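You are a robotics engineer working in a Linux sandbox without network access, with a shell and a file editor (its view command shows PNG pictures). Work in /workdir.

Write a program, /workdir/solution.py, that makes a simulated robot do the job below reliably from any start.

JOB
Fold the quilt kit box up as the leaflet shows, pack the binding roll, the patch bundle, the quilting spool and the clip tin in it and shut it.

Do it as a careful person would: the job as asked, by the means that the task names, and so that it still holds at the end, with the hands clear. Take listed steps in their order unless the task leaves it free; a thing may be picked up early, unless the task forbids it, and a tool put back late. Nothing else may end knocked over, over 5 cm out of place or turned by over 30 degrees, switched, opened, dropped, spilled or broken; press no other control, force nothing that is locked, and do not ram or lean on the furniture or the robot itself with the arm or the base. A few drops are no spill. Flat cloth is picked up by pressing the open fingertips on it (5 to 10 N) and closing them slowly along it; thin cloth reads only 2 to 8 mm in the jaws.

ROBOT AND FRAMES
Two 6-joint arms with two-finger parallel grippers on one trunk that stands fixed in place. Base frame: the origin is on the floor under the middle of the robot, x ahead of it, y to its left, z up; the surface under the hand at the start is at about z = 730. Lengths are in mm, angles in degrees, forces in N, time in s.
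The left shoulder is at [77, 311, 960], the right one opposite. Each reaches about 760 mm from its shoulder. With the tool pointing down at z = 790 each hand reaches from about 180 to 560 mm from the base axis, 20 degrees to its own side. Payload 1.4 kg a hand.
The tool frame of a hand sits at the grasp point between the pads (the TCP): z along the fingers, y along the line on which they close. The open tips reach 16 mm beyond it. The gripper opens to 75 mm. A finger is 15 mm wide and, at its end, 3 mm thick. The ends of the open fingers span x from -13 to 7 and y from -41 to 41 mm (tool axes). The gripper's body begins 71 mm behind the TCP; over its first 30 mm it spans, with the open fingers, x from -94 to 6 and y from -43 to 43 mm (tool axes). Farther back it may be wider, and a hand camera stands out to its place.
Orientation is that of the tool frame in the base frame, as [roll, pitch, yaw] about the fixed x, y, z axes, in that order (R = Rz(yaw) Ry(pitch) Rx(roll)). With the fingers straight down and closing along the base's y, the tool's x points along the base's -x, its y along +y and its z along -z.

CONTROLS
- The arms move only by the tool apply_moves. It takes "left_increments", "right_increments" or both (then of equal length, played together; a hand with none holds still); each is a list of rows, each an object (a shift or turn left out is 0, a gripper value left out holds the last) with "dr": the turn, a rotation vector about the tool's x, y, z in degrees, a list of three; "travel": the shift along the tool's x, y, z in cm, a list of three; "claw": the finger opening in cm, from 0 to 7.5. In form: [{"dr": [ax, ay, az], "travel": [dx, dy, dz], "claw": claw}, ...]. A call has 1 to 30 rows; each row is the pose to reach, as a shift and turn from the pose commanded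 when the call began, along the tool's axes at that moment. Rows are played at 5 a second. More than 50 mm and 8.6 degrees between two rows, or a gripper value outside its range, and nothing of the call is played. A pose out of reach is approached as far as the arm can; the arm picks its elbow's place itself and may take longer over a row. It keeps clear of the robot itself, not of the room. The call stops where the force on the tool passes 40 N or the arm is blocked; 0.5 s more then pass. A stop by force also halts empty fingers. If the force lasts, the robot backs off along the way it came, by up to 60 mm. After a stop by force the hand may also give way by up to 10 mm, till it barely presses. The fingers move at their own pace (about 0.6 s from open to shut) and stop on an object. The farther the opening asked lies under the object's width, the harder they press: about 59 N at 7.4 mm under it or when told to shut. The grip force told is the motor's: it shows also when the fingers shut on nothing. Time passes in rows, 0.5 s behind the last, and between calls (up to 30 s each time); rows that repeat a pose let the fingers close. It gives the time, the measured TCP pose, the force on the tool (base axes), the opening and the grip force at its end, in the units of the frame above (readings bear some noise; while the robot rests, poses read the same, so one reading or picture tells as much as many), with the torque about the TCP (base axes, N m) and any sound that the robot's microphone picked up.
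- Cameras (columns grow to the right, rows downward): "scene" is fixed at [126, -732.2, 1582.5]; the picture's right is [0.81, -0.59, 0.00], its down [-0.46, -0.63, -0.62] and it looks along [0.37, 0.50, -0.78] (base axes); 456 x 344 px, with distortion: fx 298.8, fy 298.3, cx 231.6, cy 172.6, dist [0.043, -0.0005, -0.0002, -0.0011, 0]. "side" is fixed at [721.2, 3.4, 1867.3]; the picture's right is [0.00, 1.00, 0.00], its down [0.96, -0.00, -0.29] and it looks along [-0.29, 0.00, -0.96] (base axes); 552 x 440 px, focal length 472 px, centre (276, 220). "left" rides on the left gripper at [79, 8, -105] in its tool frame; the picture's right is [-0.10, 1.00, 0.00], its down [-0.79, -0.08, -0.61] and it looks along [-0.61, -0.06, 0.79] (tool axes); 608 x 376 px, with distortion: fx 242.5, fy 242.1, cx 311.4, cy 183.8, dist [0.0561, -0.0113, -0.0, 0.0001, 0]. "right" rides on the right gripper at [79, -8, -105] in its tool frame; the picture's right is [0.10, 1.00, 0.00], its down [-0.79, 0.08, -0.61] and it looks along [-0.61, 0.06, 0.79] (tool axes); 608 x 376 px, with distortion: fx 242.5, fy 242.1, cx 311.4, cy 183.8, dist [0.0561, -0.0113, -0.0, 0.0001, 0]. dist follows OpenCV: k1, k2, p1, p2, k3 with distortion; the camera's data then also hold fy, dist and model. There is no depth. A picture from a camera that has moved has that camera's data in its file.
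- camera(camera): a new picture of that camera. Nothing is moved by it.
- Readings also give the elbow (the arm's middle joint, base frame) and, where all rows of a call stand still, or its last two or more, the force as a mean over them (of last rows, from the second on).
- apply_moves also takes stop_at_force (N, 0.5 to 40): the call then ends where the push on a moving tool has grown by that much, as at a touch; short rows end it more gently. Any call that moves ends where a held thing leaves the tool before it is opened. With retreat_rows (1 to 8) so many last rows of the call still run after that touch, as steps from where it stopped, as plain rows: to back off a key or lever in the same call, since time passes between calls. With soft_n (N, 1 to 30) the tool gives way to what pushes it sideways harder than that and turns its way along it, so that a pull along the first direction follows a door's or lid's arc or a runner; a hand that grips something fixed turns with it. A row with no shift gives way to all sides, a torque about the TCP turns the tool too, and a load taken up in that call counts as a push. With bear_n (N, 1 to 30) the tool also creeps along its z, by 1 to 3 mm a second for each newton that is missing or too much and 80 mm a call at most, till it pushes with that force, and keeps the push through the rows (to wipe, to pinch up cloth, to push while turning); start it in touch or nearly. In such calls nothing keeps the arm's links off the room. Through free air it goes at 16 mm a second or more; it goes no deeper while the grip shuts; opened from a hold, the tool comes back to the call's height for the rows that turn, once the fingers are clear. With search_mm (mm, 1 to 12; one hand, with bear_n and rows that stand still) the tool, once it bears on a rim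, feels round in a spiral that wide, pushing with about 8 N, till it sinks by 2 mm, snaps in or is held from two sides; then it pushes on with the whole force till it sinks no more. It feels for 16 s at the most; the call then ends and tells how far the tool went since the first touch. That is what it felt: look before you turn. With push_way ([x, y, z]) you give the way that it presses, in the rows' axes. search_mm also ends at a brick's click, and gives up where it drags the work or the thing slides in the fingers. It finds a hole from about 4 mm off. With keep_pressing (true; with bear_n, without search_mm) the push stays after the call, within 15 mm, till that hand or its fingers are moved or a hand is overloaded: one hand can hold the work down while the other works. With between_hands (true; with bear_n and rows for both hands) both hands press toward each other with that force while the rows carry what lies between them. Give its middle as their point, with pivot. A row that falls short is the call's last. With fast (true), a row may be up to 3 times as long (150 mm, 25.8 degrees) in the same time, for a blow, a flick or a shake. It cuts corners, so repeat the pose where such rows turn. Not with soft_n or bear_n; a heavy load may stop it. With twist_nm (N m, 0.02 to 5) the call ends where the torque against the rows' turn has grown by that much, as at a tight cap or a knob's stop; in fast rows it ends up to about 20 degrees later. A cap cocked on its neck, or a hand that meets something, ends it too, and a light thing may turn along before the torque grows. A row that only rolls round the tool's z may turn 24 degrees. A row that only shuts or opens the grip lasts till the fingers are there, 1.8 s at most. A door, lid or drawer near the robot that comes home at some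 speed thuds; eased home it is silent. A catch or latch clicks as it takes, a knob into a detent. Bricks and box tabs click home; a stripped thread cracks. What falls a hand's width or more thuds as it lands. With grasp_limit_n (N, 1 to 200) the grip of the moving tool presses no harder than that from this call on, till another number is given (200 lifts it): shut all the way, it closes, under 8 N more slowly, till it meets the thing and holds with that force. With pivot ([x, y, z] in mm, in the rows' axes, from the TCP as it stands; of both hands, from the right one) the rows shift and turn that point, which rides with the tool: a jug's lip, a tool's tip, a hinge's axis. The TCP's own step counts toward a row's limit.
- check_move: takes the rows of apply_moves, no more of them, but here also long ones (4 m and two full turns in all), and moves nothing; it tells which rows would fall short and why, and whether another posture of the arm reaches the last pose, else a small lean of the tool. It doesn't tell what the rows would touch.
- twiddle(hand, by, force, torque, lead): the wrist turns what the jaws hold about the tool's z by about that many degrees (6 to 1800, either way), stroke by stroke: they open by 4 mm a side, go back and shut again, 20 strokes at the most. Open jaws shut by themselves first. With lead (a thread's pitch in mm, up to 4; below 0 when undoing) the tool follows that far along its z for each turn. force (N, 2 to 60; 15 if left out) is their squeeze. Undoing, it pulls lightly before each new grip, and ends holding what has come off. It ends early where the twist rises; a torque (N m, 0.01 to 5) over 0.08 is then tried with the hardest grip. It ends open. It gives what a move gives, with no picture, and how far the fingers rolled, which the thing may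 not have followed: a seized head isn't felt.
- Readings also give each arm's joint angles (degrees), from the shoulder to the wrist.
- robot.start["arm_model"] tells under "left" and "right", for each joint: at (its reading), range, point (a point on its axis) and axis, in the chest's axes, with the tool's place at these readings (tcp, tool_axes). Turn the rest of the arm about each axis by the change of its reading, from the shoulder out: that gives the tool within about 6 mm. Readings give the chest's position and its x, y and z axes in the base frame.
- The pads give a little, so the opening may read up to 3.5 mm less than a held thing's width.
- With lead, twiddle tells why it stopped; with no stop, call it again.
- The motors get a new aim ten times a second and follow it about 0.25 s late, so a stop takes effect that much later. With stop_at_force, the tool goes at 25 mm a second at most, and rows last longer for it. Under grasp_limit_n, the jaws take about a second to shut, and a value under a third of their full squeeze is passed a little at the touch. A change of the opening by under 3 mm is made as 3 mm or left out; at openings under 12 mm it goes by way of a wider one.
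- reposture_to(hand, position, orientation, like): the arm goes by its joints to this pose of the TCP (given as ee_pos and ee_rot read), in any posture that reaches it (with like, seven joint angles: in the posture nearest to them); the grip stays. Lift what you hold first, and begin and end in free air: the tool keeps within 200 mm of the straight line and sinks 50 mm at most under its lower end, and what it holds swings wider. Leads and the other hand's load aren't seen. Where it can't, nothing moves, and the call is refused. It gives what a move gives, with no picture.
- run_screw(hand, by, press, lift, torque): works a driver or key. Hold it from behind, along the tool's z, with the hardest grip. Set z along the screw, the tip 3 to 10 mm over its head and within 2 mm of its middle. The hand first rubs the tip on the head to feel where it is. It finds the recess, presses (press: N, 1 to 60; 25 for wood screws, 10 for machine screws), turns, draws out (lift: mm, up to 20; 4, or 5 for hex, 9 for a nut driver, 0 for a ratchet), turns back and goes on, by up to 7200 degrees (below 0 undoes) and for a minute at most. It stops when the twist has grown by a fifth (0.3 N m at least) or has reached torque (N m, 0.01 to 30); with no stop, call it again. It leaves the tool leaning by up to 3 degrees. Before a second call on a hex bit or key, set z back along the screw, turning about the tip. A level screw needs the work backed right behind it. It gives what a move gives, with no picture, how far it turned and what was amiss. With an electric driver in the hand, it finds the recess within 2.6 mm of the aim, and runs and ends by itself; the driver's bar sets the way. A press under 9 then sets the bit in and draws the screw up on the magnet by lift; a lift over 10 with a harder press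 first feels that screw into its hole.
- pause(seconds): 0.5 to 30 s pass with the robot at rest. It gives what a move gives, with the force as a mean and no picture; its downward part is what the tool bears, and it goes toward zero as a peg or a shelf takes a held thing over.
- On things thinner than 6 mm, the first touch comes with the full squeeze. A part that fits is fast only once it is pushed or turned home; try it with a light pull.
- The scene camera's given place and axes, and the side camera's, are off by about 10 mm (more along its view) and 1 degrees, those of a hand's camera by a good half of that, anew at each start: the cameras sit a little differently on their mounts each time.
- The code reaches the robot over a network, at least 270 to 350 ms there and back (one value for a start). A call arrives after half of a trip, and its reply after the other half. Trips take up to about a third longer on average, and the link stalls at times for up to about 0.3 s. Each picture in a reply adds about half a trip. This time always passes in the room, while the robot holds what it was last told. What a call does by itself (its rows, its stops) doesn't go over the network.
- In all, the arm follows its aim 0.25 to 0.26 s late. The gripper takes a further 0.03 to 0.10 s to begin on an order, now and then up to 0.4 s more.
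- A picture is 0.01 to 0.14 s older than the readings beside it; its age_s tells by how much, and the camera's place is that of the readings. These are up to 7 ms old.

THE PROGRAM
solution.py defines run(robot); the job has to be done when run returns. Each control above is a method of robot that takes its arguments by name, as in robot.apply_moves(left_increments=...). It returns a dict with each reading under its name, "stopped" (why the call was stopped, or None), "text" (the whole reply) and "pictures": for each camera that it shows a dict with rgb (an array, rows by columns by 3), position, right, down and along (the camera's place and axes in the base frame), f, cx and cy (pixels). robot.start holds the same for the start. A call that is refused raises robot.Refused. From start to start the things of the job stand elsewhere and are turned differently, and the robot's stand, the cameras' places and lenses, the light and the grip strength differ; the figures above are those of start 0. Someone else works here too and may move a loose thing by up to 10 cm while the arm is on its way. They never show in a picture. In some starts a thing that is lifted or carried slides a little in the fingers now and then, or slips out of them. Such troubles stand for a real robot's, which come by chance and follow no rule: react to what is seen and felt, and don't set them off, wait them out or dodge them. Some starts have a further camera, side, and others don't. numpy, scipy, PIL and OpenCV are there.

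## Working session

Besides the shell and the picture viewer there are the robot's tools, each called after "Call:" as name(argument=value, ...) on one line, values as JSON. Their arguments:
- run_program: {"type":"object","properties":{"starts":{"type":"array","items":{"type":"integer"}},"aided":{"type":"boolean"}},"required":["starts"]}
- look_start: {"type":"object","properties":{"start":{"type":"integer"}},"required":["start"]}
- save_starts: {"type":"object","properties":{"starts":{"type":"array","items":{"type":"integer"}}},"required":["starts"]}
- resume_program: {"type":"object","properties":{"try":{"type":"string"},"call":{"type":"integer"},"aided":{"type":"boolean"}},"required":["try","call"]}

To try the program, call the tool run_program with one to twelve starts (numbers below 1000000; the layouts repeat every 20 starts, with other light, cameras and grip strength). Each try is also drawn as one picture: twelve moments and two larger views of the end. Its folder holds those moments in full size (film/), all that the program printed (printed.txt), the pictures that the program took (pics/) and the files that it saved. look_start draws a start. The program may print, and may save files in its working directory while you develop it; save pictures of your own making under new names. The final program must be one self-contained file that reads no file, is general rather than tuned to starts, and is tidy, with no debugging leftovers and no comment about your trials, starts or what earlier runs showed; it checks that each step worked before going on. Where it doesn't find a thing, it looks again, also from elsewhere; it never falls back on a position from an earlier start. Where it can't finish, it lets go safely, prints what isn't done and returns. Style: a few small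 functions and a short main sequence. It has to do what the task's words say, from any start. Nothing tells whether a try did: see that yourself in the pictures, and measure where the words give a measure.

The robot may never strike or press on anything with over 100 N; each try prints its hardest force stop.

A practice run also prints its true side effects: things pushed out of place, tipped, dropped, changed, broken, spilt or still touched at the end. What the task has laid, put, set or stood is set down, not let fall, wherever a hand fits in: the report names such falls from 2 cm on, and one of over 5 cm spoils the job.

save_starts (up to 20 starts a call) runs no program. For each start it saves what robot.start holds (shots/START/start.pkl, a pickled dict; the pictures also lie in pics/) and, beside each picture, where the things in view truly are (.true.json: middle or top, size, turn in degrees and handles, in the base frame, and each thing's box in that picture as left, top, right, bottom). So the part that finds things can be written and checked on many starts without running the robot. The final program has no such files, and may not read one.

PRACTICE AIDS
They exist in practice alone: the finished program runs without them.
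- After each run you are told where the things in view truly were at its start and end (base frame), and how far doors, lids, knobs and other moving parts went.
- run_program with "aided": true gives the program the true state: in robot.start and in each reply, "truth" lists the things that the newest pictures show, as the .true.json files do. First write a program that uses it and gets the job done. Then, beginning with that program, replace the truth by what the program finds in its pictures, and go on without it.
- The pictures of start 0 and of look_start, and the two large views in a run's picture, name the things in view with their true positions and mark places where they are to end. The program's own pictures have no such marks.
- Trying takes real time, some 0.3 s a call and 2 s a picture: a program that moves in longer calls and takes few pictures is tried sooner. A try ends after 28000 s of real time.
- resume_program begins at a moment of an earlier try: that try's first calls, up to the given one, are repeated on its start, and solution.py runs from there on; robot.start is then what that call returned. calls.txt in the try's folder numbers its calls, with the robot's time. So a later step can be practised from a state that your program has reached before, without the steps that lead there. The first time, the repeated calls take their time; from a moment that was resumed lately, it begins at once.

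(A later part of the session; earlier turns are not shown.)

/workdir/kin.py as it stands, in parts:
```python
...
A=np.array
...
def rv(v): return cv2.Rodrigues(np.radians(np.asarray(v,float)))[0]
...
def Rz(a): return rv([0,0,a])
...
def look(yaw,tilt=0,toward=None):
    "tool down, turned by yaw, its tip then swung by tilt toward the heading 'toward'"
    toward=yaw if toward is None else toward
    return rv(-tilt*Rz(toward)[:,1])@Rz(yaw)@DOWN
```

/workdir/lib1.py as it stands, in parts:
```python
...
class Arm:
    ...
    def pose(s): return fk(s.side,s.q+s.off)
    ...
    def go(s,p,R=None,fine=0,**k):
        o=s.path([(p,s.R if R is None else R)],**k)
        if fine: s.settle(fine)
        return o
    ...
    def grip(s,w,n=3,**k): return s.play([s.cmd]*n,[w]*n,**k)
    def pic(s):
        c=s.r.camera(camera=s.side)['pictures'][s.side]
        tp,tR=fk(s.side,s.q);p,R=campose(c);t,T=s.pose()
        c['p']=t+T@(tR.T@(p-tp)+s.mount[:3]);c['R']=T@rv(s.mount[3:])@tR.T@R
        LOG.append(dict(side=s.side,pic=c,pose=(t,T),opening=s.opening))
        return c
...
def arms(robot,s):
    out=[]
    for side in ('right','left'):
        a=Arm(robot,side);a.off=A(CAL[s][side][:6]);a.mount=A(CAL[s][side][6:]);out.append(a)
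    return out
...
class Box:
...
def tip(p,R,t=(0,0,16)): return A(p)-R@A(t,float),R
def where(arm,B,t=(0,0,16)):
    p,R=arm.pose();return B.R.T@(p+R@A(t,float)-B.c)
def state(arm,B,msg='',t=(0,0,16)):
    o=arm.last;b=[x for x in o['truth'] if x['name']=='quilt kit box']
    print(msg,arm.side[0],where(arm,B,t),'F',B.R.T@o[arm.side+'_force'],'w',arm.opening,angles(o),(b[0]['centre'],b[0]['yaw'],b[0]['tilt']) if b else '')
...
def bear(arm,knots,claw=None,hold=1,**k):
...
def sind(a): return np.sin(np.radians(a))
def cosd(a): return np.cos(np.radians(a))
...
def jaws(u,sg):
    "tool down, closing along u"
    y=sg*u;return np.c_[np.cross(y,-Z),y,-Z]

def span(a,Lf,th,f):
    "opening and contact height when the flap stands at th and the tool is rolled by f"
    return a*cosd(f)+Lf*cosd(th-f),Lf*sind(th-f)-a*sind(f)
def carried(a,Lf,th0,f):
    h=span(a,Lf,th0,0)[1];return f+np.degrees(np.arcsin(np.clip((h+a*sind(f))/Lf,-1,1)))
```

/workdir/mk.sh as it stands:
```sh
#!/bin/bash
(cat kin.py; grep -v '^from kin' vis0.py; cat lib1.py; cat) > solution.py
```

Call:
run_program(starts=[16], aided=true)

```text
start 16: the program ran to its end; ended at 136 s after 82 calls; force stops 1, the hardest at 40 N; side effects: none; picture: runs/020_start16/film.png
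truly, at the start (base frame, mm): quilt kit box middle [431.0, -170.0, 731.0], turned 176.0 degrees; binding roll middle [299.0, 189.0, 753.0], turned -90.0 degrees; quilt kit box inside top [431.0, -172.0, 733.0], turned 176.0 degrees; patch bundle middle [423.0, 125.0, 749.0], turned -86.0 degrees; quilting spool middle [326.0, 117.0, 755.0], turned -90.0 degrees; clip tin middle [401.0, 195.0, 747.0], turned -93.0 degrees; quilt kit box right front ear middle [321.0, -52.0, 731.0], turned to -0.0 degrees (shut 90.0, open 0.0); quilt kit box right side middle [313.0, -161.0, 731.0], turned to 0.0 degrees (shut 90.0, open 0.0); parts board middle [361.0, 157.0, 734.0], turned -90.0 degrees; quilt kit box front wall middle [439.0, -61.0, 731.0], turned to -0.0 degrees (shut 90.0, open 0.0); quilt kit box right back ear middle [305.0, -270.0, 731.0], turned to 0.0 degrees (shut 90.0, open 0.0); quilt kit box wall top middle [441.0, -33.0, 731.0], turned to -0.0 degrees (shut 90.0, open 0.0); quilt kit box inner wall middle [444.0, -5.0, 731.0], turned to -0.0 degrees (shut 90.0, open 0.0); quilt kit box back wall middle [423.0, -279.0, 731.0], turned to -0.0 degrees (shut 90.0, open 0.0); quilt kit box right lid wing middle [307.0, -378.0, 731.0], turned to 0.0 degrees (shut 90.0, open 0.0); quilt kit box left front ear middle [558.0, -69.0, 731.0], turned to -0.0 degrees (shut 90.0, open 0.0)
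truly, at the end (base frame, mm): quilt kit box middle [428.0, -170.0, 732.0], turned 176.0 degrees; binding roll middle [299.0, 189.0, 753.0], turned -90.0 degrees; quilt kit box inside top [427.0, -172.0, 733.0], turned 176.0 degrees; patch bundle middle [423.0, 125.0, 749.0], turned -86.0 degrees; quilting spool middle [326.0, 117.0, 755.0], turned -90.0 degrees; clip tin middle [401.0, 195.0, 747.0], turned -93.0 degrees; quilt kit box right side middle [309.0, -162.0, 732.0], turned to 0.0 degrees (shut 90.0, open 0.0); quilt kit box right back ear middle [302.0, -270.0, 732.0], turned to 0.1 degrees (shut 90.0, open 0.0); quilt kit box right front ear middle [317.0, -52.0, 732.0], turned to 0.1 degrees (shut 90.0, open 0.0); quilt kit box back wall middle [420.0, -279.0, 732.0], turned to -0.0 degrees (shut 90.0, open 0.0); quilt kit box front wall middle [435.0, -61.0, 732.0], turned to 0.0 degrees (shut 90.0, open 0.0); quilt kit box wall top middle [437.0, -33.0, 732.0], turned to -0.0 degrees (shut 90.0, open 0.0); quilt kit box right lid wing middle [304.0, -379.0, 732.0], turned to 0.0 degrees (shut 90.0, open 0.0); quilt kit box inner wall middle [439.0, -5.0, 732.0], turned to -0.0 degrees (shut 90.0, open 0.0); quilt kit box lid middle [413.0, -383.0, 731.0], turned to 0.0 degrees (shut 90.0, open 0.0); quilt kit box left side middle [546.0, -179.0, 732.0], turned to 0.0 degrees (shut 90.0, open 0.0)
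truly, parts that move: quilt kit box right front ear turns from 90 (shut) to 0 (open) degrees: -0 at the start, -0 to 0.1 on the way, 0.1 at the end; quilt kit box right side turns from 90 (shut) to 0 (open) degrees: 0 at the start, -0.1 to 6.6 on the way, 0 at the end; quilt kit box front wall turns from 90 (shut) to 0 (open) degrees: -0 at the start, -0 to -0 on the way, 0 at the end; quilt kit box right back ear turns from 90 (shut) to 0 (open) degrees: 0 at the start, 0 to 0.1 on the way, 0.1 at the end; quilt kit box wall top turns from 90 (shut) to 0 (open) degrees: -0 at the start, -0 to -0 on the way, -0 at the end; quilt kit box inner wall turns from 90 (shut) to 0 (open) degrees: -0 at the start, -0 to -0 on the way, -0 at the end; quilt kit box back wall turns from 90 (shut) to 0 (open) degrees: -0 at the start, -0 to -0 on the way, -0 at the end; quilt kit box right lid wing turns from 90 (shut) to 0 (open) degrees: 0 at the start, 0 to 0 on the way, 0 at the end
(14, 9, 0, -2) w 71.0 A [-75.8  -9.3   0.4] B [-146.7   -9.9   -1.5] | th 6.6 zB 4.8 w 71.0 g 8.9 F [-5.3 18.1] | th 0.1 zB 11.7 w 62.8 g 0.0 F [-3.  16.7]
(14, 9, 0, -4) w 59.3 A [-89.2 -11.2  -0.1] B [-148.5  -10.9   -2. ] | th 0.0 zB 4.8 w 58.1 g 0.1 F [-4.8 17.7] | th 0.0 zB 11.4 w 58.1 g 0.0 F [-4.1 17.7]
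(14, 9, 5, -4) w 58.9 A [-88.6 -10.    0.2] B [-147.5   -9.7   -1.9] | th 1.1 zB 5.7 w 57.7 g 0.0 F [-6.9 14.6] | th 1.1 zB 11.4 w 57.7 g 0.2 F [-6.4 13.4]
(14, 5, 5, -4) w 58.9 A [-88.2 -10.3   0.5] B [-147.1   -9.6   -1.6] | th 1.1 zB 5.4 w 57.7 g 0.0 F [-7.2 14.6] | th 1.1 zB 11.9 w 57.3 g 0.1 F [-7.2 13. ]
41 right ['stopped in row 2 (right hand): the force on the tool passed its limit at 40 N (the readings are from after the stop); the commanded pose is now the measured one']
STOP stopped in row 2 (right hand): the force on the tool passed its limit at 40 N (the readings are from after the stop); the commanded pose is now the measured one
(14, 3, 5, -4) w 58.5 A [-86.4  -9.4   3.2] B [-144.9   -9.2    0.6] | th 1.2 zB 6.0 w 57.7 g 0.0 F [-7.  14.2] | th 1.2 zB 11.9 w 57.7 g 0.1 F [-7.2 14.7]
(14, 14, 5, -4) w 58.9 A [-88.8  -9.7   0.3] B [-147.6   -9.4   -1.8] | th 1.1 zB 5.5 w 57.7 g 0.1 F [-6.9 16.3] | th 1.1 zB 11.7 w 57.7 g 0.1 F [-7.7 14.2]
(20, 14, 5, -4) w 58.9 A [-92.6 -12.2  -3.5] B [-151.5  -12.2   -4.8] | th 1.4 zB 4.0 w 57.3 g 0.0 F [-5.7 21. ] | th 1.4 zB 10.2 w 57.3 g 0.0 F [-5.9 19.6]
(8, 5, 3, -4) w 58.9 A [-86.   -9.    4.3] B [-144.8   -8.7    1.4] | th -0.0 zB 5.8 w 58.9 g 0.1 F [-6.1  8.1] | th -0.0 zB 12.1 w 58.9 g 0.1 F [-6.7  7.1]
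(14, 9, -4, -4) w 57.7 A [-90.4  -9.3   0.1] B [-148.1   -9.    -1.8] | th 0.0 zB 3.3 w 57.7 g 0.9 F [-0.3 19.4] | th 0.0 zB 10.4 w 57.7 g 0.2 F [-0.3 20.6]
```

```bash
cd /workdir && ./mk.sh <<'E'
def now(R,name): return [t for t in R.last['truth'] if t['name']=='quilt kit box '+name][0]['now']
def main(robot):
    R,L=arms(robot,16);B=Box(robot.start['truth'])
    L.go([250,400,950])
    Lf=50.5;sg=1
    ta=lambda w:A([0,-sg*w/2,16])
    for k,(P,G,X,tilt) in enumerate([(14,9,0,-2),(14,9,6,-2),(14,5,6,-2),(14,14,6,-2),(20,14,8,-2),(20,20,8,-2),(8,5,3,-2),(14,9,-5,-2)]):
        u=-B.R[:,0];n=np.cross(u,Z);T0=jaws(u,sg);T=lambda f:rv(n*f)@T0
        c=[t for t in R.last['truth'] if t['name']=='quilt kit box'][0]['centre'];B.c[:2]=c[:2]
        a=B(-93.5,-10,3)-u*22;F=-Z*P
        if k==0: R.go(*tip(a+Z*70,T(tilt),ta(75)),claw=75)
        R.go(*tip(a+Z*9,T(tilt),ta(75)),fine=1,step=10,claw=75,grasp_limit_n=200)
        R.go(*tip(a,T(tilt),ta(75)),step=3,free=False)
        bear(R,[(a,T(tilt),ta(75),F*f) for f in (.2,.4,.6,.8,1)])
        R.grip(58,n=2,grasp_limit_n=G);w=R.opening
        s=f"{P,G,X,tilt} w {w} A {where(R,B,ta(w))} B {where(R,B,ta(-w))}\n"
        p,_=R.pose();a[:2]=(p+_@ta(w))[:2];F=F-u*X;z0=where(R,B,ta(-w))[2]
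        for f in (-2,0,2,4,6,8,10):
            bear(R,[(a,T(f),ta(w),F)],hold=0);th=now(R,'right side');s+=f" | {th:.1f} s{where(R,B,ta(-R.opening))[2]-z0-50.5*sind(th):.1f} w{R.opening} g{R.last['right_gripper_force']}"
            if R.opening<62: break
        print(s)
        bear(R,[(a+Z*3*i,T(f),ta(75),F*(1-i/2)) for i in range(3)],claw=75,grasp_limit_n=200)
E
```

```text
(no output)
```

Call:
run_program(starts=[16], aided=true)

```text
start 16: the program ran to its end; ended at 174 s after 95 calls; force stops 0; side effects: none; picture: runs/021_start16/film.png
truly, at the start (base frame, mm): quilt kit box middle [431.0, -170.0, 731.0], turned 176.0 degrees; binding roll middle [299.0, 189.0, 753.0], turned -90.0 degrees; quilt kit box inside top [431.0, -172.0, 733.0], turned 176.0 degrees; patch bundle middle [423.0, 125.0, 749.0], turned -86.0 degrees; quilting spool middle [326.0, 117.0, 755.0], turned -90.0 degrees; clip tin middle [401.0, 195.0, 747.0], turned -93.0 degrees; quilt kit box right front ear middle [321.0, -52.0, 731.0], turned to -0.0 degrees (shut 90.0, open 0.0); quilt kit box right side middle [313.0, -161.0, 731.0], turned to 0.0 degrees (shut 90.0, open 0.0); parts board middle [361.0, 157.0, 734.0], turned -90.0 degrees; quilt kit box front wall middle [439.0, -61.0, 731.0], turned to -0.0 degrees (shut 90.0, open 0.0); quilt kit box right back ear middle [305.0, -270.0, 731.0], turned to 0.0 degrees (shut 90.0, open 0.0); quilt kit box wall top middle [441.0, -33.0, 731.0], turned to -0.0 degrees (shut 90.0, open 0.0); quilt kit box inner wall middle [444.0, -5.0, 731.0], turned to -0.0 degrees (shut 90.0, open 0.0); quilt kit box back wall middle [423.0, -279.0, 731.0], turned to -0.0 degrees (shut 90.0, open 0.0);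 quilt kit box right lid wing middle [307.0, -378.0, 731.0], turned to 0.0 degrees (shut 90.0, open 0.0); quilt kit box left front ear middle [558.0, -69.0, 731.0], turned to -0.0 degrees (shut 90.0, open 0.0)
truly, at the end (base frame, mm): quilt kit box middle [437.0, -171.0, 732.0], turned 176.0 degrees; binding roll middle [299.0, 189.0, 753.0], turned -90.0 degrees; quilt kit box inside top [437.0, -173.0, 733.0], turned 176.0 degrees; patch bundle middle [423.0, 125.0, 749.0], turned -86.0 degrees; quilting spool middle [326.0, 117.0, 755.0], turned -90.0 degrees; clip tin middle [401.0, 195.0, 747.0], turned -93.0 degrees; quilt kit box right side middle [319.0, -163.0, 733.0], turned to 3.9 degrees (shut 90.0, open 0.0); quilt kit box right back ear middle [312.0, -272.0, 733.0], turned to 0.1 degrees (shut 90.0, open 0.0); quilt kit box right front ear middle [326.0, -54.0, 733.0], turned to 0.1 degrees (shut 90.0, open 0.0); quilt kit box back wall middle [430.0, -280.0, 732.0], turned to 0.0 degrees (shut 90.0, open 0.0); quilt kit box front wall middle [444.0, -62.0, 732.0], turned to 0.0 degrees (shut 90.0, open 0.0); quilt kit box wall top middle [446.0, -34.0, 732.0], turned to -0.0 degrees (shut 90.0, open 0.0); quilt kit box inner wall middle [448.0, -6.0, 732.0], turned to -0.0 degrees (shut 90.0, open 0.0); quilt kit box right lid wing middle [315.0, -380.0, 732.0], turned to 0.0 degrees (shut 90.0, open 0.0); quilt kit box left side middle [556.0, -179.0, 732.0], turned to 0.0 degrees (shut 90.0, open 0.0); quilt kit box lid middle [423.0, -384.0, 732.0], turned to -0.0 degrees (shut 90.0, open 0.0)
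truly, parts that move: quilt kit box right front ear turns from 90 (shut) to 0 (open) degrees: -0 at the start, -0 to 0.1 on the way, 0.1 at the end; quilt kit box right side turns from 90 (shut) to 0 (open) degrees: 0 at the start, 0 to 16.9 on the way, 3.9 at the end; quilt kit box front wall turns from 90 (shut) to 0 (open) degrees: -0 at the start, -0 to -0 on the way, 0 at the end; quilt kit box right back ear turns from 90 (shut) to 0 (open) degrees: 0 at the start, 0 to 0.1 on the way, 0.1 at the end; quilt kit box wall top turns from 90 (shut) to 0 (open) degrees: -0 at the start, -0 to -0 on the way, -0 at the end; quilt kit box inner wall turns from 90 (shut) to 0 (open) degrees: -0 at the start, -0 to -0 on the way, -0 at the end; quilt kit box back wall turns from 90 (shut) to 0 (open) degrees: -0 at the start, -0 to 0.1 on the way, 0 at the end; quilt kit box right lid wing turns from 90 (shut) to 0 (open) degrees: 0 at the start, 0 to 0 on the way, 0 at the end
(14, 9, 0, -2) w 71.4 A [-75.   -8.9   0.3] B [-146.4   -9.4   -1.6]
 | -0.0 s-0.1 w71.4 g12.2 | 1.6 s0.3 w71.4 g12.1 | 3.7 s0.4 w71.4 g11.2 | 7.1 s0.4 w71.0 g9.9 | 9.8 s0.2 w71.0 g9.0 | 13.0 s0.1 w70.6 g7.9 | 15.9 s0.4 w70.6 g6.6
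(14, 9, 6, -2) w 71.0 A [-76.3  -9.7   0.6] B [-147.2   -9.4   -1.3]
 | -0.0 s1.1 w71.0 g8.3 | 2.1 s0.6 w71.0 g8.4 | 4.7 s0.3 w70.6 g7.7 | 7.5 s0.4 w70.6 g6.6 | 10.7 s0.4 w70.6 g5.0 | 1.1 s9.9 w59.3 g0.1
(14, 5, 6, -2) w 60.5 A [-86.4 -10.9   0.6] B [-146.8  -10.2   -0.7]
 | 1.9 s-0.7 w58.1 g10.4
(14, 14, 6, -2) w 72.5 A [-74.6 -10.6   0.3] B [-147.1  -11.2   -1.6]
 | 1.7 s-0.6 w72.2 g15.3 | 4.2 s-0.5 w69.8 g10.4 | 6.8 s-0.6 w69.8 g9.6 | 9.7 s-0.4 w69.4 g8.7 | 1.4 s8.2 w59.3 g0.1
(20, 14, 8, -2) w 71.4 A [-80.3 -11.7  -2.6] B [-151.7  -11.9   -3.8]
 | 1.4 s1.9 w65.1 g10.2 | 3.6 s1.4 w65.1 g10.1 | 6.4 s1.3 w64.7 g8.6 | 8.9 s1.2 w64.7 g17.5 | 11.6 s0.9 w64.7 g16.5 | 14.4 s1.0 w64.4 g14.9 | 16.9 s1.1 w64.4 g13.9
(20, 20, 8, -2) w 70.6 A [-80.6 -11.9  -3.1] B [-151.2  -11.8   -4.2]
 | 1.1 s2.5 w65.9 g17.1 | 2.9 s1.9 w65.9 g16.8 | 5.8 s1.8 w65.9 g15.8 | 8.8 s1.6 w65.5 g17.0 | 11.6 s1.6 w65.5 g16.2 | 14.4 s1.6 w65.1 g16.7 | 16.0 s2.2 w58.5 g3.5
(8, 5, 3, -2) w 71.0 A [-74.4  -8.    1.3] B [-145.3   -8.5   -0.8]
 | 2.0 s-1.4 w71.0 g7.6 | 3.5 s-0.9 w70.6 g4.9 | 6.4 s-0.7 w70.2 g4.7 | 9.3 s-0.9 w70.2 g4.1 | 10.8 s0.1 w69.8 g3.1 | 2.9 s8.4 w59.3 g0.0
(14, 9, -5, -2) w 70.2 A [-77.4  -8.3   0.1] B [-147.6   -8.4   -1.9]
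 | 2.6 s-2.2 w62.8 g6.6 | 4.4 s-1.9 w62.8 g5.7 | 5.1 s-0.3 w62.8 g6.0 | 8.2 s-0.5 w60.5 g10.4
```

```bash
cd /workdir
./mk.sh <<'E'
def now(R,name): return [t for t in R.last['truth'] if t['name']=='quilt kit box '+name][0]['now']
def main(robot):
    R,L=arms(robot,16);B=Box(robot.start['truth'])
    L.go([250,400,950])
    u=-B.R[:,0];Lf=50.5;sg=1;n=np.cross(u,Z);T0=jaws(u,sg)
    T=lambda f:rv(n*f)@T0
    ta=lambda w:A([0,-sg*w/2,16])
    F=-Z*16;th=0
    for k in range(5):
        c=[t for t in R.last['truth'] if t['name']=='quilt kit box'][0]['centre'];B.c[:2]=c[:2]
        th=now(R,'right side');w0=66 if th<8 else 75
        aa=w0-3-Lf*cosd(th)-1.5*sind(th);a=B(-93.5,-10,3)-u*aa;t0=-2 if th<8 else 0
        if k==0: R.go(*tip(a+Z*70,T(-2),ta(w0)),claw=w0)
        R.go(*tip(a+Z*8,T(t0),ta(w0)),fine=1,step=10,claw=w0)
        R.go(*tip(a,T(t0),ta(w0)),step=3,free=False)
        bear(R,[(a,T(t0),ta(w0),F*f) for f in (.2,.4,.6,.8,1)])
        R.grip(20,n=2,grasp_limit_n=8);w=R.opening;state(R,B,('pinch',R.last['right_gripper_force']),ta(w))
        p,_=R.pose();a[:2]=(p+_@ta(w))[:2];aa=w-Lf*cosd(th);s=''
        for f0 in (0,10,20):
            fs=f0+A([2.5,5,7.5,10]);ws=[span(aa,Lf,carried(aa,Lf,th,f),f)[0] for f in fs]
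            bear(R,[(a,T(f),ta(x),F-u*2) for f,x in zip(fs,ws)],hold=0);w=R.opening;s+=f"| {fs[-1]} th {now(R,'right side')} ({carried(aa,Lf,th,fs[-1]):.0f}) w {w} ({ws[-1]:.1f}) g {R.last['right_gripper_force']} F {R.last['right_force'][2]}"
            if R.last['right_gripper_force']<2: break
        print(s)
        if now(R,'right side')>70:
            for G in (12,16,22,30,59):
                bear(R,[(a,T(30),ta(w),F)]*2,claw=0,grasp_limit_n=G);w=R.opening;state(R,B,('close',R.last['right_gripper_force']),ta(w))
            R.pic();R.last=robot.pause(seconds=3)
        ws=np.linspace(w,75,4)[1:];top=now(R,'right side')
        bear(R,[(a+Z*3*i,T(fs[-1]),ta(x),F*(1-i/2)) for i,x in enumerate(ws)],claw=ws,grasp_limit_n=200);state(R,B,'open',ta(R.opening))
        if top>90: break
    R.go(R.p-R.R[:,2]*70);state(R,B)
    R.last=robot.pause(seconds=10);state(R,B)
E
```

```text
(no output)
```

Call:
run_program(starts=[16], aided=true)

```text
start 16: the program ran to its end; ended at 117 s after 47 calls; force stops 0; side effects: none; picture: runs/022_start16/film.png
truly, at the start (base frame, mm): quilt kit box middle [431.0, -170.0, 731.0], turned 176.0 degrees; binding roll middle [299.0, 189.0, 753.0], turned -90.0 degrees; quilt kit box inside top [431.0, -172.0, 733.0], turned 176.0 degrees; patch bundle middle [423.0, 125.0, 749.0], turned -86.0 degrees; quilting spool middle [326.0, 117.0, 755.0], turned -90.0 degrees; clip tin middle [401.0, 195.0, 747.0], turned -93.0 degrees; quilt kit box right front ear middle [321.0, -52.0, 731.0], turned to -0.0 degrees (shut 90.0, open 0.0); quilt kit box right side middle [313.0, -161.0, 731.0], turned to 0.0 degrees (shut 90.0, open 0.0); parts board middle [361.0, 157.0, 734.0], turned -90.0 degrees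; quilt kit box front wall middle [439.0, -61.0, 731.0], turned to -0.0 degrees (shut 90.0, open 0.0); quilt kit box right back ear middle [305.0, -270.0, 731.0], turned to 0.0 degrees (shut 90.0, open 0.0); quilt kit box wall top middle [441.0, -33.0, 731.0], turned to -0.0 degrees (shut 90.0, open 0.0); quilt kit box inner wall middle [444.0, -5.0, 731.0], turned to -0.0 degrees (shut 90.0, open 0.0); quilt kit box back wall middle [423.0, -279.0, 731.0], turned to -0.0 degrees (shut 90.0, open 0.0); quilt kit box right lid wing middle [307.0, -378.0, 731.0], turned to 0.0 degrees (shut 90.0, open 0.0); quilt kit box left front ear middle [558.0, -69.0, 731.0], turned to -0.0 degrees (shut 90.0, open 0.0)
truly, at the end (base frame, mm): quilt kit box middle [428.0, -168.0, 732.0], turned 177.0 degrees; binding roll middle [299.0, 189.0, 753.0], turned -90.0 degrees; quilt kit box inside top [427.0, -169.0, 733.0], turned 177.0 degrees; patch bundle middle [423.0, 125.0, 749.0], turned -86.0 degrees; quilting spool middle [326.0, 117.0, 755.0], turned -90.0 degrees; clip tin middle [401.0, 195.0, 747.0], turned -93.0 degrees; quilt kit box right side middle [310.0, -160.0, 739.0], turned to 17.3 degrees (shut 90.0, open 0.0); quilt kit box right back ear middle [304.0, -269.0, 739.0], turned to 0.0 degrees (shut 90.0, open 0.0); quilt kit box back wall middle [421.0, -277.0, 731.0], turned to -0.0 degrees (shut 90.0, open 0.0); quilt kit box right front ear middle [317.0, -51.0, 739.0], turned to 0.0 degrees (shut 90.0, open 0.0); quilt kit box front wall middle [434.0, -58.0, 732.0], turned to 0.1 degrees (shut 90.0, open 0.0); quilt kit box wall top middle [436.0, -30.0, 732.0], turned to -0.0 degrees (shut 90.0, open 0.0); quilt kit box left side middle [546.0, -175.0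, 732.0], turned to 0.0 degrees (shut 90.0, open 0.0); quilt kit box inner wall middle [438.0, -2.0, 732.0], turned to -0.0 degrees (shut 90.0, open 0.0); quilt kit box left back ear middle [539.0, -283.0, 732.0], turned to 0.0 degrees (shut 90.0, open 0.0); quilt kit box right lid wing middle [306.0, -377.0, 732.0], turned to 0.0 degrees (shut 90.0, open 0.0)
truly, parts that move: quilt kit box right front ear turns from 90 (shut) to 0 (open) degrees: -0 at the start, -0 to -0 on the way, 0 at the end; quilt kit box right side turns from 90 (shut) to 0 (open) degrees: 0 at the start, 0 to 36.6 on the way, 17.3 at the end; quilt kit box front wall turns from 90 (shut) to 0 (open) degrees: -0 at the start, -0 to 0.1 on the way, 0.1 at the end; quilt kit box right back ear turns from 90 (shut) to 0 (open) degrees: 0 at the start, 0 to 0 on the way, 0 at the end; quilt kit box wall top turns from 90 (shut) to 0 (open) degrees: -0 at the start, -0 to -0 on the way, -0 at the end; quilt kit box inner wall turns from 90 (shut) to 0 (open) degrees: -0 at the start, -0 to -0 on the way, -0 at the end; quilt kit box back wall turns from 90 (shut) to 0 (open) degrees: -0 at the start, -0 to -0 on the way, -0 at the end; quilt kit box right lid wing turns from 90 (shut) to 0 (open) degrees: 0 at the start, 0 to 0 on the way, 0 at the end
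('pinch', 7.5) r [-87.  -10.6  -0.2] F [-0.6  1.3 24.5] w 61.6  ([430.0, -170.0, 731.0], 176.0, 0)
| 10.0 th 13.3 (12) w 60.8 (61.4) g 4.3 F 18.2| 20.0 th 0.1 (24) w 43.7 (60.8) g 0.1 F 16.1
open r [-91.8 -11.3   8.7] F [ 6.5  3.  -3.8] w 74.9  ([427.0, -169.0, 732.0], 176.0, 0)
('pinch', 4.4) r [-83.7 -10.6  -0.1] F [-1.1  0.8 24. ] w 63.6  ([427.0, -169.0, 731.0], 176.0, 0)
| 10.0 th 14.0 (13) w 60.8 (63.3) g 6.7 F 18.0| 20.0 th 3.0 (25) w 37.1 (62.6) g 0.1 F 14.1
open r [-90.5 -10.6   9.5] F [ 5.5  1.9 -2.9] w 74.9 rs=3 ([423.0, -168.0, 732.0], 177.0, 0)
('pinch', 9.0) r [-85.7 -10.5   0.1] F [-1.3 -0.1 24.6] w 61.6 rs=3 ([423.0, -168.0, 731.0], 177.0, 0)
| 10.0 th 14.0 (15) w 61.2 (61.3) g 6.1 F 18.2| 20.0 th 26.3 (27) w 58.1 (60.6) g 6.7 F 17.4| 30.0 th 9.3 (39) w 39.4 (59.5) g 0.0 F 14.3
open r [-91.9 -11.   10.7] F [ 7.2  2.1 -2.8] w 74.9 rs=9 ([419.0, -167.0, 732.0], 177.0, 0)
('pinch', 6.7) r [-73.9 -11.6   0. ] F [-1.1  0.3 21.9] w 72.9 rs=9 ([419.0, -167.0, 731.0], 177.0, 0)
| 10.0 th 24.4 (24) w 66.7 (71.7) g 8.6 F 16.8| 20.0 th 11.7 (39) w 48.8 (69.6) g 0.1 F 16.1
open r [-81.8 -10.2  10.6] F [ 6.5  2.4 -3. ] w 74.9 rs=12 ([424.0, -167.0, 732.0], 177.0, 0)
('pinch', 5.4) r [-73.5 -11.5  -0. ] F [-1.5  1.  22.3] w 72.9 rs=12 ([424.0, -167.0, 731.0], 177.0, 0)
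| 10.0 th 27.4 (26) w 66.7 (71.5) g 9.4 F 18.3| 20.0 th 36.6 (41) w 59.3 (69.1) g 6.8 F 16.4| 30.0 th 17.3 (56) w 33.5 (65.8) g 0.1 F 11.9
open r [-77.3  -8.2   8.9] F [ 7.4  3.6 -2.6] w 74.9 rs=17 ([428.0, -168.0, 732.0], 177.0, 0)
 r [-70.5 -11.1  84.8] F [-5.9 -1.4  0.1] w 74.9 rs=17 ([428.0, -168.0, 732.0], 177.0, 0)
 r [-70.5 -11.1  84.8] F [-7.9 -2.2 -0.3] w 74.9 rs=17 ([428.0, -168.0, 732.0], 177.0, 0)
```

```bash
cd /workdir && ./mk.sh <<'E'
def now(R,name): return [t for t in R.last['truth'] if t['name']=='quilt kit box '+name][0]['now']
def main(robot):
    R,L=arms(robot,16);B=Box(robot.start['truth'])
    L.go([250,400,950]);name='left side'
    u=B.R[:,0];Lf=50.5;sg=-1;n=np.cross(u,Z);T0=jaws(u,sg)
    T=lambda f:rv(n*f)@T0
    ta=lambda w:A([0,-sg*w/2,16])
    F=-Z*16;th=0
    for k in range(5):
        c=[t for t in R.last['truth'] if t['name']=='quilt kit box'][0]['centre'];B.c[:2]=c[:2]
        th=now(R,name) if k else 0;aa=5;w0=aa+4+Lf*cosd(th)+1.5*sind(th)
        a=B(93.5,-40,3)-u*aa;t0=-2.5 if th<8 else 0
        if k==0: R.go(*tip(a+Z*70,T(-2),ta(w0)),claw=w0)
        R.go(*tip(a+Z*8,T(t0),ta(w0)),fine=1,step=10,claw=w0)
        R.go(*tip(a,T(t0),ta(w0)),step=3,free=False)
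        bear(R,[(a,T(t0),ta(w0),F*f) for f in (.2,.4,.6,.8,1)]);print(where(R,B,ta(w0)),where(R,B,ta(-w0)),R.opening)
        R.grip(0,n=2,grasp_limit_n=9 if th<8 else 14 if th<35 else 40);w=R.opening;state(R,B,('pinch',R.last['right_gripper_force']),ta(w))
        p,_=R.pose();a[:2]=(p+_@ta(w))[:2];s=''
        for f0 in (0,10,20,30,40):
            fs=f0+A([2.5,5,7.5,10])
            bear(R,[(a,T(f),ta(w),F-u*2) for f in fs],hold=0);w=R.opening;s+=f"| {fs[-1]} th {now(R,name)} w {w} g {R.last['right_gripper_force']} F {R.last['right_force'][2]}"
            if R.last['right_gripper_force']<2: break
        print(s);state(R,B,'top',ta(w))
        top=now(R,name);ws=np.linspace(w,min(w+25,75),4)[1:]
        if top>100: R.pic();R.last=robot.pause(seconds=3)
        bear(R,[(a+Z*3*i,T(fs[-1]),ta(x),F*(1-i/2)) for i,x in enumerate(ws)],claw=ws,grasp_limit_n=200);state(R,B,'open',ta(R.opening))
        if top>100: break
        R.go(*tip(a+Z*8,T(0),ta(R.opening)),claw=75)
    R.go(R.p-R.R[:,2]*70);state(R,B)
    R.last=robot.pause(seconds=10);state(R,B)
E
```

```text
(no output)
```

Call:
run_program(starts=[16], aided=true)

```text
start 16: the program ran to its end; ended at 127 s after 57 calls; force stops 0; side effects: none; picture: runs/023_start16/film.png
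truly, at the start (base frame, mm): quilt kit box middle [431.0, -170.0, 731.0], turned 176.0 degrees; binding roll middle [299.0, 189.0, 753.0], turned -90.0 degrees; quilt kit box inside top [431.0, -172.0, 733.0], turned 176.0 degrees; patch bundle middle [423.0, 125.0, 749.0], turned -86.0 degrees; quilting spool middle [326.0, 117.0, 755.0], turned -90.0 degrees; clip tin middle [401.0, 195.0, 747.0], turned -93.0 degrees; quilt kit box right front ear middle [321.0, -52.0, 731.0], turned to -0.0 degrees (shut 90.0, open 0.0); quilt kit box right side middle [313.0, -161.0, 731.0], turned to 0.0 degrees (shut 90.0, open 0.0); parts board middle [361.0, 157.0, 734.0], turned -90.0 degrees; quilt kit box front wall middle [439.0, -61.0, 731.0], turned to -0.0 degrees (shut 90.0, open 0.0); quilt kit box right back ear middle [305.0, -270.0, 731.0], turned to 0.0 degrees (shut 90.0, open 0.0); quilt kit box wall top middle [441.0, -33.0, 731.0], turned to -0.0 degrees (shut 90.0, open 0.0); quilt kit box inner wall middle [444.0, -5.0, 731.0], turned to -0.0 degrees (shut 90.0, open 0.0); quilt kit box back wall middle [423.0, -279.0, 731.0], turned to -0.0 degrees (shut 90.0, open 0.0); quilt kit box right lid wing middle [307.0, -378.0, 731.0], turned to 0.0 degrees (shut 90.0, open 0.0); quilt kit box left front ear middle [558.0, -69.0, 731.0], turned to -0.0 degrees (shut 90.0, open 0.0)
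truly, at the end (base frame, mm): quilt kit box middle [417.0, -172.0, 732.0], turned 177.0 degrees; binding roll middle [299.0, 189.0, 753.0], turned -90.0 degrees; quilt kit box inside top [417.0, -174.0, 733.0], turned 177.0 degrees; patch bundle middle [423.0, 125.0, 749.0], turned -86.0 degrees; quilting spool middle [326.0, 117.0, 755.0], turned -90.0 degrees; clip tin middle [401.0, 195.0, 747.0], turned -93.0 degrees; quilt kit box left side middle [517.0, -177.0, 756.0], turned to 74.6 degrees (shut 90.0, open 0.0); quilt kit box left back ear middle [511.0, -285.0, 756.0], turned to 0.0 degrees (shut 90.0, open 0.0); quilt kit box back wall middle [411.0, -281.0, 732.0], turned to -0.0 degrees (shut 90.0, open 0.0); quilt kit box left front ear middle [522.0, -67.0, 756.0], turned to 0.0 degrees (shut 90.0, open 0.0); quilt kit box front wall middle [422.0, -63.0, 732.0], turned to 0.2 degrees (shut 90.0, open 0.0); quilt kit box right side middle [298.0, -166.0, 732.0], turned to 0.3 degrees (shut 90.0, open 0.0); quilt kit box right back ear middle [293.0, -275.0, 732.0], turned to 0.2 degrees (shut 90.0, open 0.0); quilt kit box lid middle [406.0, -385.0, 731.0], turned to 0.0 degrees (shut 90.0, open 0.0); quilt kit box wall top middle [423.0, -34.0, 732.0], turned to -0.0 degrees (shut 90.0, open 0.0); quilt kit box left lid wing middle [514.0, -393.0, 732.0], turned to 0.0 degrees (shut 90.0, open 0.0)
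truly, parts that move: quilt kit box right front ear turns from 90 (shut) to 0 (open) degrees: -0 at the start, -0 to -0 on the way, -0 at the end; quilt kit box right side turns from 90 (shut) to 0 (open) degrees: 0 at the start, 0 to 0.3 on the way, 0.3 at the end; quilt kit box front wall turns from 90 (shut) to 0 (open) degrees: -0 at the start, -0 to 0.2 on the way, 0.2 at the end; quilt kit box right back ear turns from 90 (shut) to 0 (open) degrees: 0 at the start, 0 to 0.2 on the way, 0.2 at the end; quilt kit box wall top turns from 90 (shut) to 0 (open) degrees: -0 at the start, -0 to -0 on the way, -0 at the end; quilt kit box inner wall turns from 90 (shut) to 0 (open) degrees: -0 at the start, -0 to -0 on the way, -0 at the end; quilt kit box back wall turns from 90 (shut) to 0 (open) degrees: -0 at the start, -0 to -0 on the way, -0 at the end; quilt kit box right lid wing turns from 90 (shut) to 0 (open) degrees: 0 at the start, 0 to 0 on the way, 0 at the end
[ 88.6 -38.8  -1.8] [148.  -38.6  -4.2] 58.9
('pinch', 10.9) r [ 89.5 -39.1  -1.8] F [-2.3 -0.7 21.1] w 51.5  ([432.0, -170.0, 731.0], 176.0, 0)
| 10.0 th 14.1 w 51.1 g 8.3 F 19.1| 20.0 th 24.6 w 50.7 g 5.7 F 19.8| 30.0 th 7.3 w 28.5 g 0.0 F 17.9
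top r [ 91.7 -37.4  -0.3] F [-1.3  0.3 17.9] w 28.5 ls=7 ([431.0, -170.0, 731.0], 176.0, 0)
open r [ 89.1 -38.8   6.4] F [ 0.   0.9 -4.2] w 53.0 ls=7 ([428.0, -170.0, 732.0], 176.0, 0)
[ 88.2 -38.9  -2.1] [147.4 -38.6  -4.9] 58.9
('pinch', 12.5) r [ 88.1 -39.3  -2.4] F [ 3.6  2.4 22.2] w 51.9 ls=7 ([427.0, -170.0, 731.0], 176.0, 0)
| 10.0 th 22.2 w 51.5 g 9.4 F 18.2| 20.0 th 33.2 w 50.7 g 5.7 F 19.1| 30.0 th 41.2 w 47.6 g 5.2 F 19.9| 40.0 th 51.7 w 46.0 g 12.1 F 18.6| 50.0 th 62.9 w 46.0 g 12.2 F 19.6
top r [ 86.4 -37.8  -2.9] F [ 1.   0.6 19.6] w 46.0 ls=63 ([425.0, -170.0, 731.0], 176.0, 0)
open r [ 87.6 -38.9   7. ] F [-1.4 -0.5 -3.9] w 71.0 ls=29 ([422.0, -170.0, 731.0], 176.0, 0)
[ 85.8 -39.8  -2. ] [140.7 -39.7  -2.4] 54.6
('pinch', 10.0) r [ 87.3 -39.9  -2.1] F [-1.5 -0.1 23.8] w 47.6 ls=27 ([424.0, -170.0, 731.0], 176.0, 0)
| 10.0 th 39.1 w 42.9 g 14.7 F 17.8| 20.0 th 50.2 w 42.5 g 12.3 F 18.0| 30.0 th 61.0 w 42.1 g 9.8 F 18.1| 40.0 th 72.5 w 40.6 g 10.8 F 18.6| 50.0 th 83.8 w 40.6 g 10.5 F 20.3
top r [ 84.4 -38.7  -2.7] F [-1.7  0.9 20.3] w 40.6 ls=84 ([422.0, -170.0, 731.0], 176.0, 0)
open r [ 86.4 -39.4  10.1] F [-1.4 -0.4 -4.5] w 65.5 ls=41 ([419.0, -170.0, 732.0], 176.0, 0)
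[ 86.5 -38.9  -2.6] [136.6 -38.9  -2.8] 49.5
('pinch', 35.8) r [ 89.9 -40.4  -2.7] F [ 1.4  2.3 24.8] w 2.3 ls=85 ([422.0, -169.0, 731.0], 176.0, 0)
| 10.0 th 97.1 w 2.7 g 38.3 F 19.1| 20.0 th 105.2 w 3.1 g 34.8 F 21.2| 30.0 th 112.8 w 5.1 g 36.4 F 22.4| 40.0 th 121.4 w 6.6 g 37.6 F 33.0| 50.0 th 125.6 w 12.5 g 38.3 F 31.8
top r [ 75.4 -42.7  -7.1] F [-1.1  2.6 31.8] w 12.5 ls=126 ([414.0, -172.0, 731.0], 177.0, 0)
open r [ 89.1 -39.8   9.3] F [-1.2  0.5 -3.5] w 37.4 ls=84 ([417.0, -172.0, 732.0], 177.0, 0)
 r [ 49.4 -40.   70.3] F [ 3.6  1.5 -3.8] w 37.1 ls=75 ([417.0, -172.0, 732.0], 177.0, 0)
 r [ 49.4 -40.   70.3] F [ 4.3  1.  -4. ] w 37.1 ls=75 ([417.0, -172.0, 732.0], 177.0, 0)
```

```bash
cd /workdir
./mk.sh <<'E'
def now(R,name): return [t for t in R.last['truth'] if t['name']=='quilt kit box '+name][0]['now']
def main(robot):
    R,L=arms(robot,16);B=Box(robot.start['truth']);B.c[:2]=417,-172;B.yaw=-3.2;B.R=Rz(B.yaw);name='left side'
    R.go(R.p+[0,0,40],claw=0);T=look(B.yaw,10)
    R.go(*tip(B(120,-50,80),T));
    TL=look(-55,40);pl=B(-40,60,3)
    L.go(*tip(pl+Z*80,TL),claw=0);L.go(*tip(pl+Z*8,TL));L.go(*tip(pl,TL),step=3,free=False);bear(L,[(pl,TL,(0,0,16),-Z*16*f) for f in (.2,.4,.6,.8,1)]);state(L,B,'hold')
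    t=(6,0,16);R.go(*tip(B(118,-50,42),T,t),fine=1)
    P=lambda th:B(93.5+42*cosd(th)+1.5*sind(th),-50,1.5+42*sind(th)-1.5*cosd(th))
    for th in list(range(70,201,10))+list(range(180,60,-20)):
        R.go(*tip(P(min(th,170))-Z*max(th-170,0),T,t),free=False,hold=2);o=R.last;print(th,where(R,B,t),B.R.T@o['right_force'],now(R,name),o['truth'][0]['centre'])
        if th==200: R.pic()
    R.go(R.p+[0,0,40]);state(R,B)
E
```

```text
(no output)
```

Call:
resume_program(try="023_start16", call=57, aided=true)

```text
start 16: the program ran to its end; ended at 181 s after 34 calls; force stops 0; side effects: kit box is still touched; picture: runs/024_start16/film.png
truly, at the start (base frame, mm): quilt kit box middle [431.0, -170.0, 731.0], turned 176.0 degrees; binding roll middle [299.0, 189.0, 753.0], turned -90.0 degrees; quilt kit box inside top [431.0, -172.0, 733.0], turned 176.0 degrees; patch bundle middle [423.0, 125.0, 749.0], turned -86.0 degrees; quilting spool middle [326.0, 117.0, 755.0], turned -90.0 degrees; clip tin middle [401.0, 195.0, 747.0], turned -93.0 degrees; quilt kit box right front ear middle [321.0, -52.0, 731.0], turned to -0.0 degrees (shut 90.0, open 0.0); quilt kit box right side middle [313.0, -161.0, 731.0], turned to 0.0 degrees (shut 90.0, open 0.0); parts board middle [361.0, 157.0, 734.0], turned -90.0 degrees; quilt kit box front wall middle [439.0, -61.0, 731.0], turned to -0.0 degrees (shut 90.0, open 0.0); quilt kit box right back ear middle [305.0, -270.0, 731.0], turned to 0.0 degrees (shut 90.0, open 0.0); quilt kit box wall top middle [441.0, -33.0, 731.0], turned to -0.0 degrees (shut 90.0, open 0.0); quilt kit box inner wall middle [444.0, -5.0, 731.0], turned to -0.0 degrees (shut 90.0, open 0.0); quilt kit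 box back wall middle [423.0, -279.0, 731.0], turned to -0.0 degrees (shut 90.0, open 0.0); quilt kit box right lid wing middle [307.0, -378.0, 731.0], turned to 0.0 degrees (shut 90.0, open 0.0); quilt kit box left front ear middle [558.0, -69.0, 731.0], turned to -0.0 degrees (shut 90.0, open 0.0)
truly, at the end (base frame, mm): quilt kit box middle [411.0, -180.0, 731.0], turned 172.0 degrees; binding roll middle [299.0, 189.0, 753.0], turned -90.0 degrees; quilt kit box inside top [411.0, -182.0, 733.0], turned 172.0 degrees; patch bundle middle [423.0, 125.0, 749.0], turned -86.0 degrees; quilting spool middle [326.0, 117.0, 755.0], turned -90.0 degrees; clip tin middle [401.0, 195.0, 747.0], turned -93.0 degrees; quilt kit box front wall middle [426.0, -72.0, 732.0], turned to 0.2 degrees (shut 90.0, open 0.0); quilt kit box left side middle [511.0, -194.0, 756.0], turned to 74.6 degrees (shut 90.0, open 0.0); quilt kit box wall top middle [429.0, -44.0, 732.0], turned to -0.0 degrees (shut 90.0, open 0.0); quilt kit box right front ear middle [308.0, -56.0, 732.0], turned to 0.2 degrees (shut 90.0, open 0.0); quilt kit box right side middle [294.0, -165.0, 732.0], turned to 0.3 degrees (shut 90.0, open 0.0); quilt kit box inner wall middle [433.0, -16.0, 732.0], turned to -0.0 degrees (shut 90.0, open 0.0); quilt kit box left back ear middle [496.0, -301.0, 756.0], turned to 0.0 degrees (shut 90.0, open 0.0); quilt kit box left front ear middle [525.0, -85.0, 756.0], turned to 0.0 degrees (shut 90.0, open 0.0); quilt kit box back wall middle [397.0, -289.0, 731.0], turned to 0.0 degrees (shut 90.0, open 0.0); quilt kit box right back ear middle [279.0, -273.0, 732.0], turned to 0.2 degrees (shut 90.0, open 0.0)
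truly, parts that move: quilt kit box right front ear turns from 90 (shut) to 0 (open) degrees: -0 at the start, -0 to 0.2 on the way, 0.2 at the end; quilt kit box right side turns from 90 (shut) to 0 (open) degrees: 0 at the start, 0 to 0.3 on the way, 0.3 at the end; quilt kit box front wall turns from 90 (shut) to 0 (open) degrees: -0 at the start, -0 to 0.2 on the way, 0.2 at the end; quilt kit box right back ear turns from 90 (shut) to 0 (open) degrees: 0 at the start, 0 to 0.2 on the way, 0.2 at the end; quilt kit box wall top turns from 90 (shut) to 0 (open) degrees: -0 at the start, -0 to -0 on the way, -0 at the end; quilt kit box inner wall turns from 90 (shut) to 0 (open) degrees: -0 at the start, -0 to -0 on the way, -0 at the end; quilt kit box back wall turns from 90 (shut) to 0 (open) degrees: -0 at the start, -0 to -0 on the way, 0 at the end; quilt kit box right lid wing turns from 90 (shut) to 0 (open) degrees: 0 at the start, 0 to 0 on the way, 0 at the end
hold l [-46.5  63.2  -4.3] F [-7.5  8.  30.8] w 0.0 ls=75 ([417.0, -173.0, 731.0], 177.0, 0)
70 [109.9 -49.4  36.9] [11.4  2.4 -1.8] 76.6 [417.0, -173.0, 731.0]
80 [106.2 -49.3  38. ] [12.2  2.4 -2.4] 80.9 [417.0, -173.0, 731.0]
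90 [100.5 -49.5  39.2] [11.2  1.3 -1.7] 87.2 [417.0, -173.0, 731.0]
100 [ 95.3 -49.3  39.4] [11.6  0.5 -1.5] 93.3 [417.0, -173.0, 731.0]
110 [ 90.3 -49.5  38.6] [11.8  0.3 -2.5] 99.2 [417.0, -173.0, 731.0]
120 [ 87.5 -49.2  38.3] [11.4  1.1 -1.7] 102.8 [417.0, -173.0, 731.0]
130 [ 85.6 -49.1  37.6] [10.8  1.9 -1.6] 105.3 [417.0, -173.0, 731.0]
140 [ 84.3 -48.6  33.6] [10.1  1.6 -2.4] 108.9 [417.0, -173.0, 731.0]
150 [ 84.2 -49.1  29.3] [10.6  1.1 -1.9] 111.2 [418.0, -174.0, 731.0]
160 [ 84.8 -48.2  24.2] [8.1 0.9 0.5] 112.1 [418.0, -174.0, 731.0]
170 [ 85.5 -47.9  19.3] [4.5 0.1 3.2] 112.1 [418.0, -174.0, 731.0]
180 [ 88.4 -47.2  15.3] [ 3.2 -0.3  5.4] 108.6 [418.0, -174.0, 731.0]
190 [ 90.6 -47.2   9.6] [ 3.4 -1.4  7.9] 108.7 [418.0, -174.0, 731.0]
200 [ 93.1 -47.    1. ] [ 3.7 -0.8  7.2] 109.2 [418.0, -174.0, 731.0]
180 [ 89.7 -50.7   4.3] [ 4.5 -0.4 -5.1] 108.0 [416.0, -176.0, 731.0]
160 [ 81.9 -55.9  14.3] [ 2.8 -1.6 -5.8] 106.4 [412.0, -179.0, 731.0]
140 [ 79.4 -55.7  24.9] [ 2.7  0.2 -4.8] 104.4 [411.0, -180.0, 731.0]
120 [ 83.4 -53.1  39.6] [-6.7 -1.3  0.6] 96.2 [411.0, -180.0, 731.0]
100 [ 93.  -50.4  44. ] [-8.9 -1.7  0.5] 84.6 [411.0, -180.0, 731.0]
80 [101.5 -50.1  42.9] [-11.3  -1.6   0.6] 74.6 [411.0, -180.0, 731.0]
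 r [107.6 -50.1  79.6] F [-1.   0.6 -3.1] w 0.0 ls=75 ([411.0, -180.0, 731.0], 172.0, 0)
```

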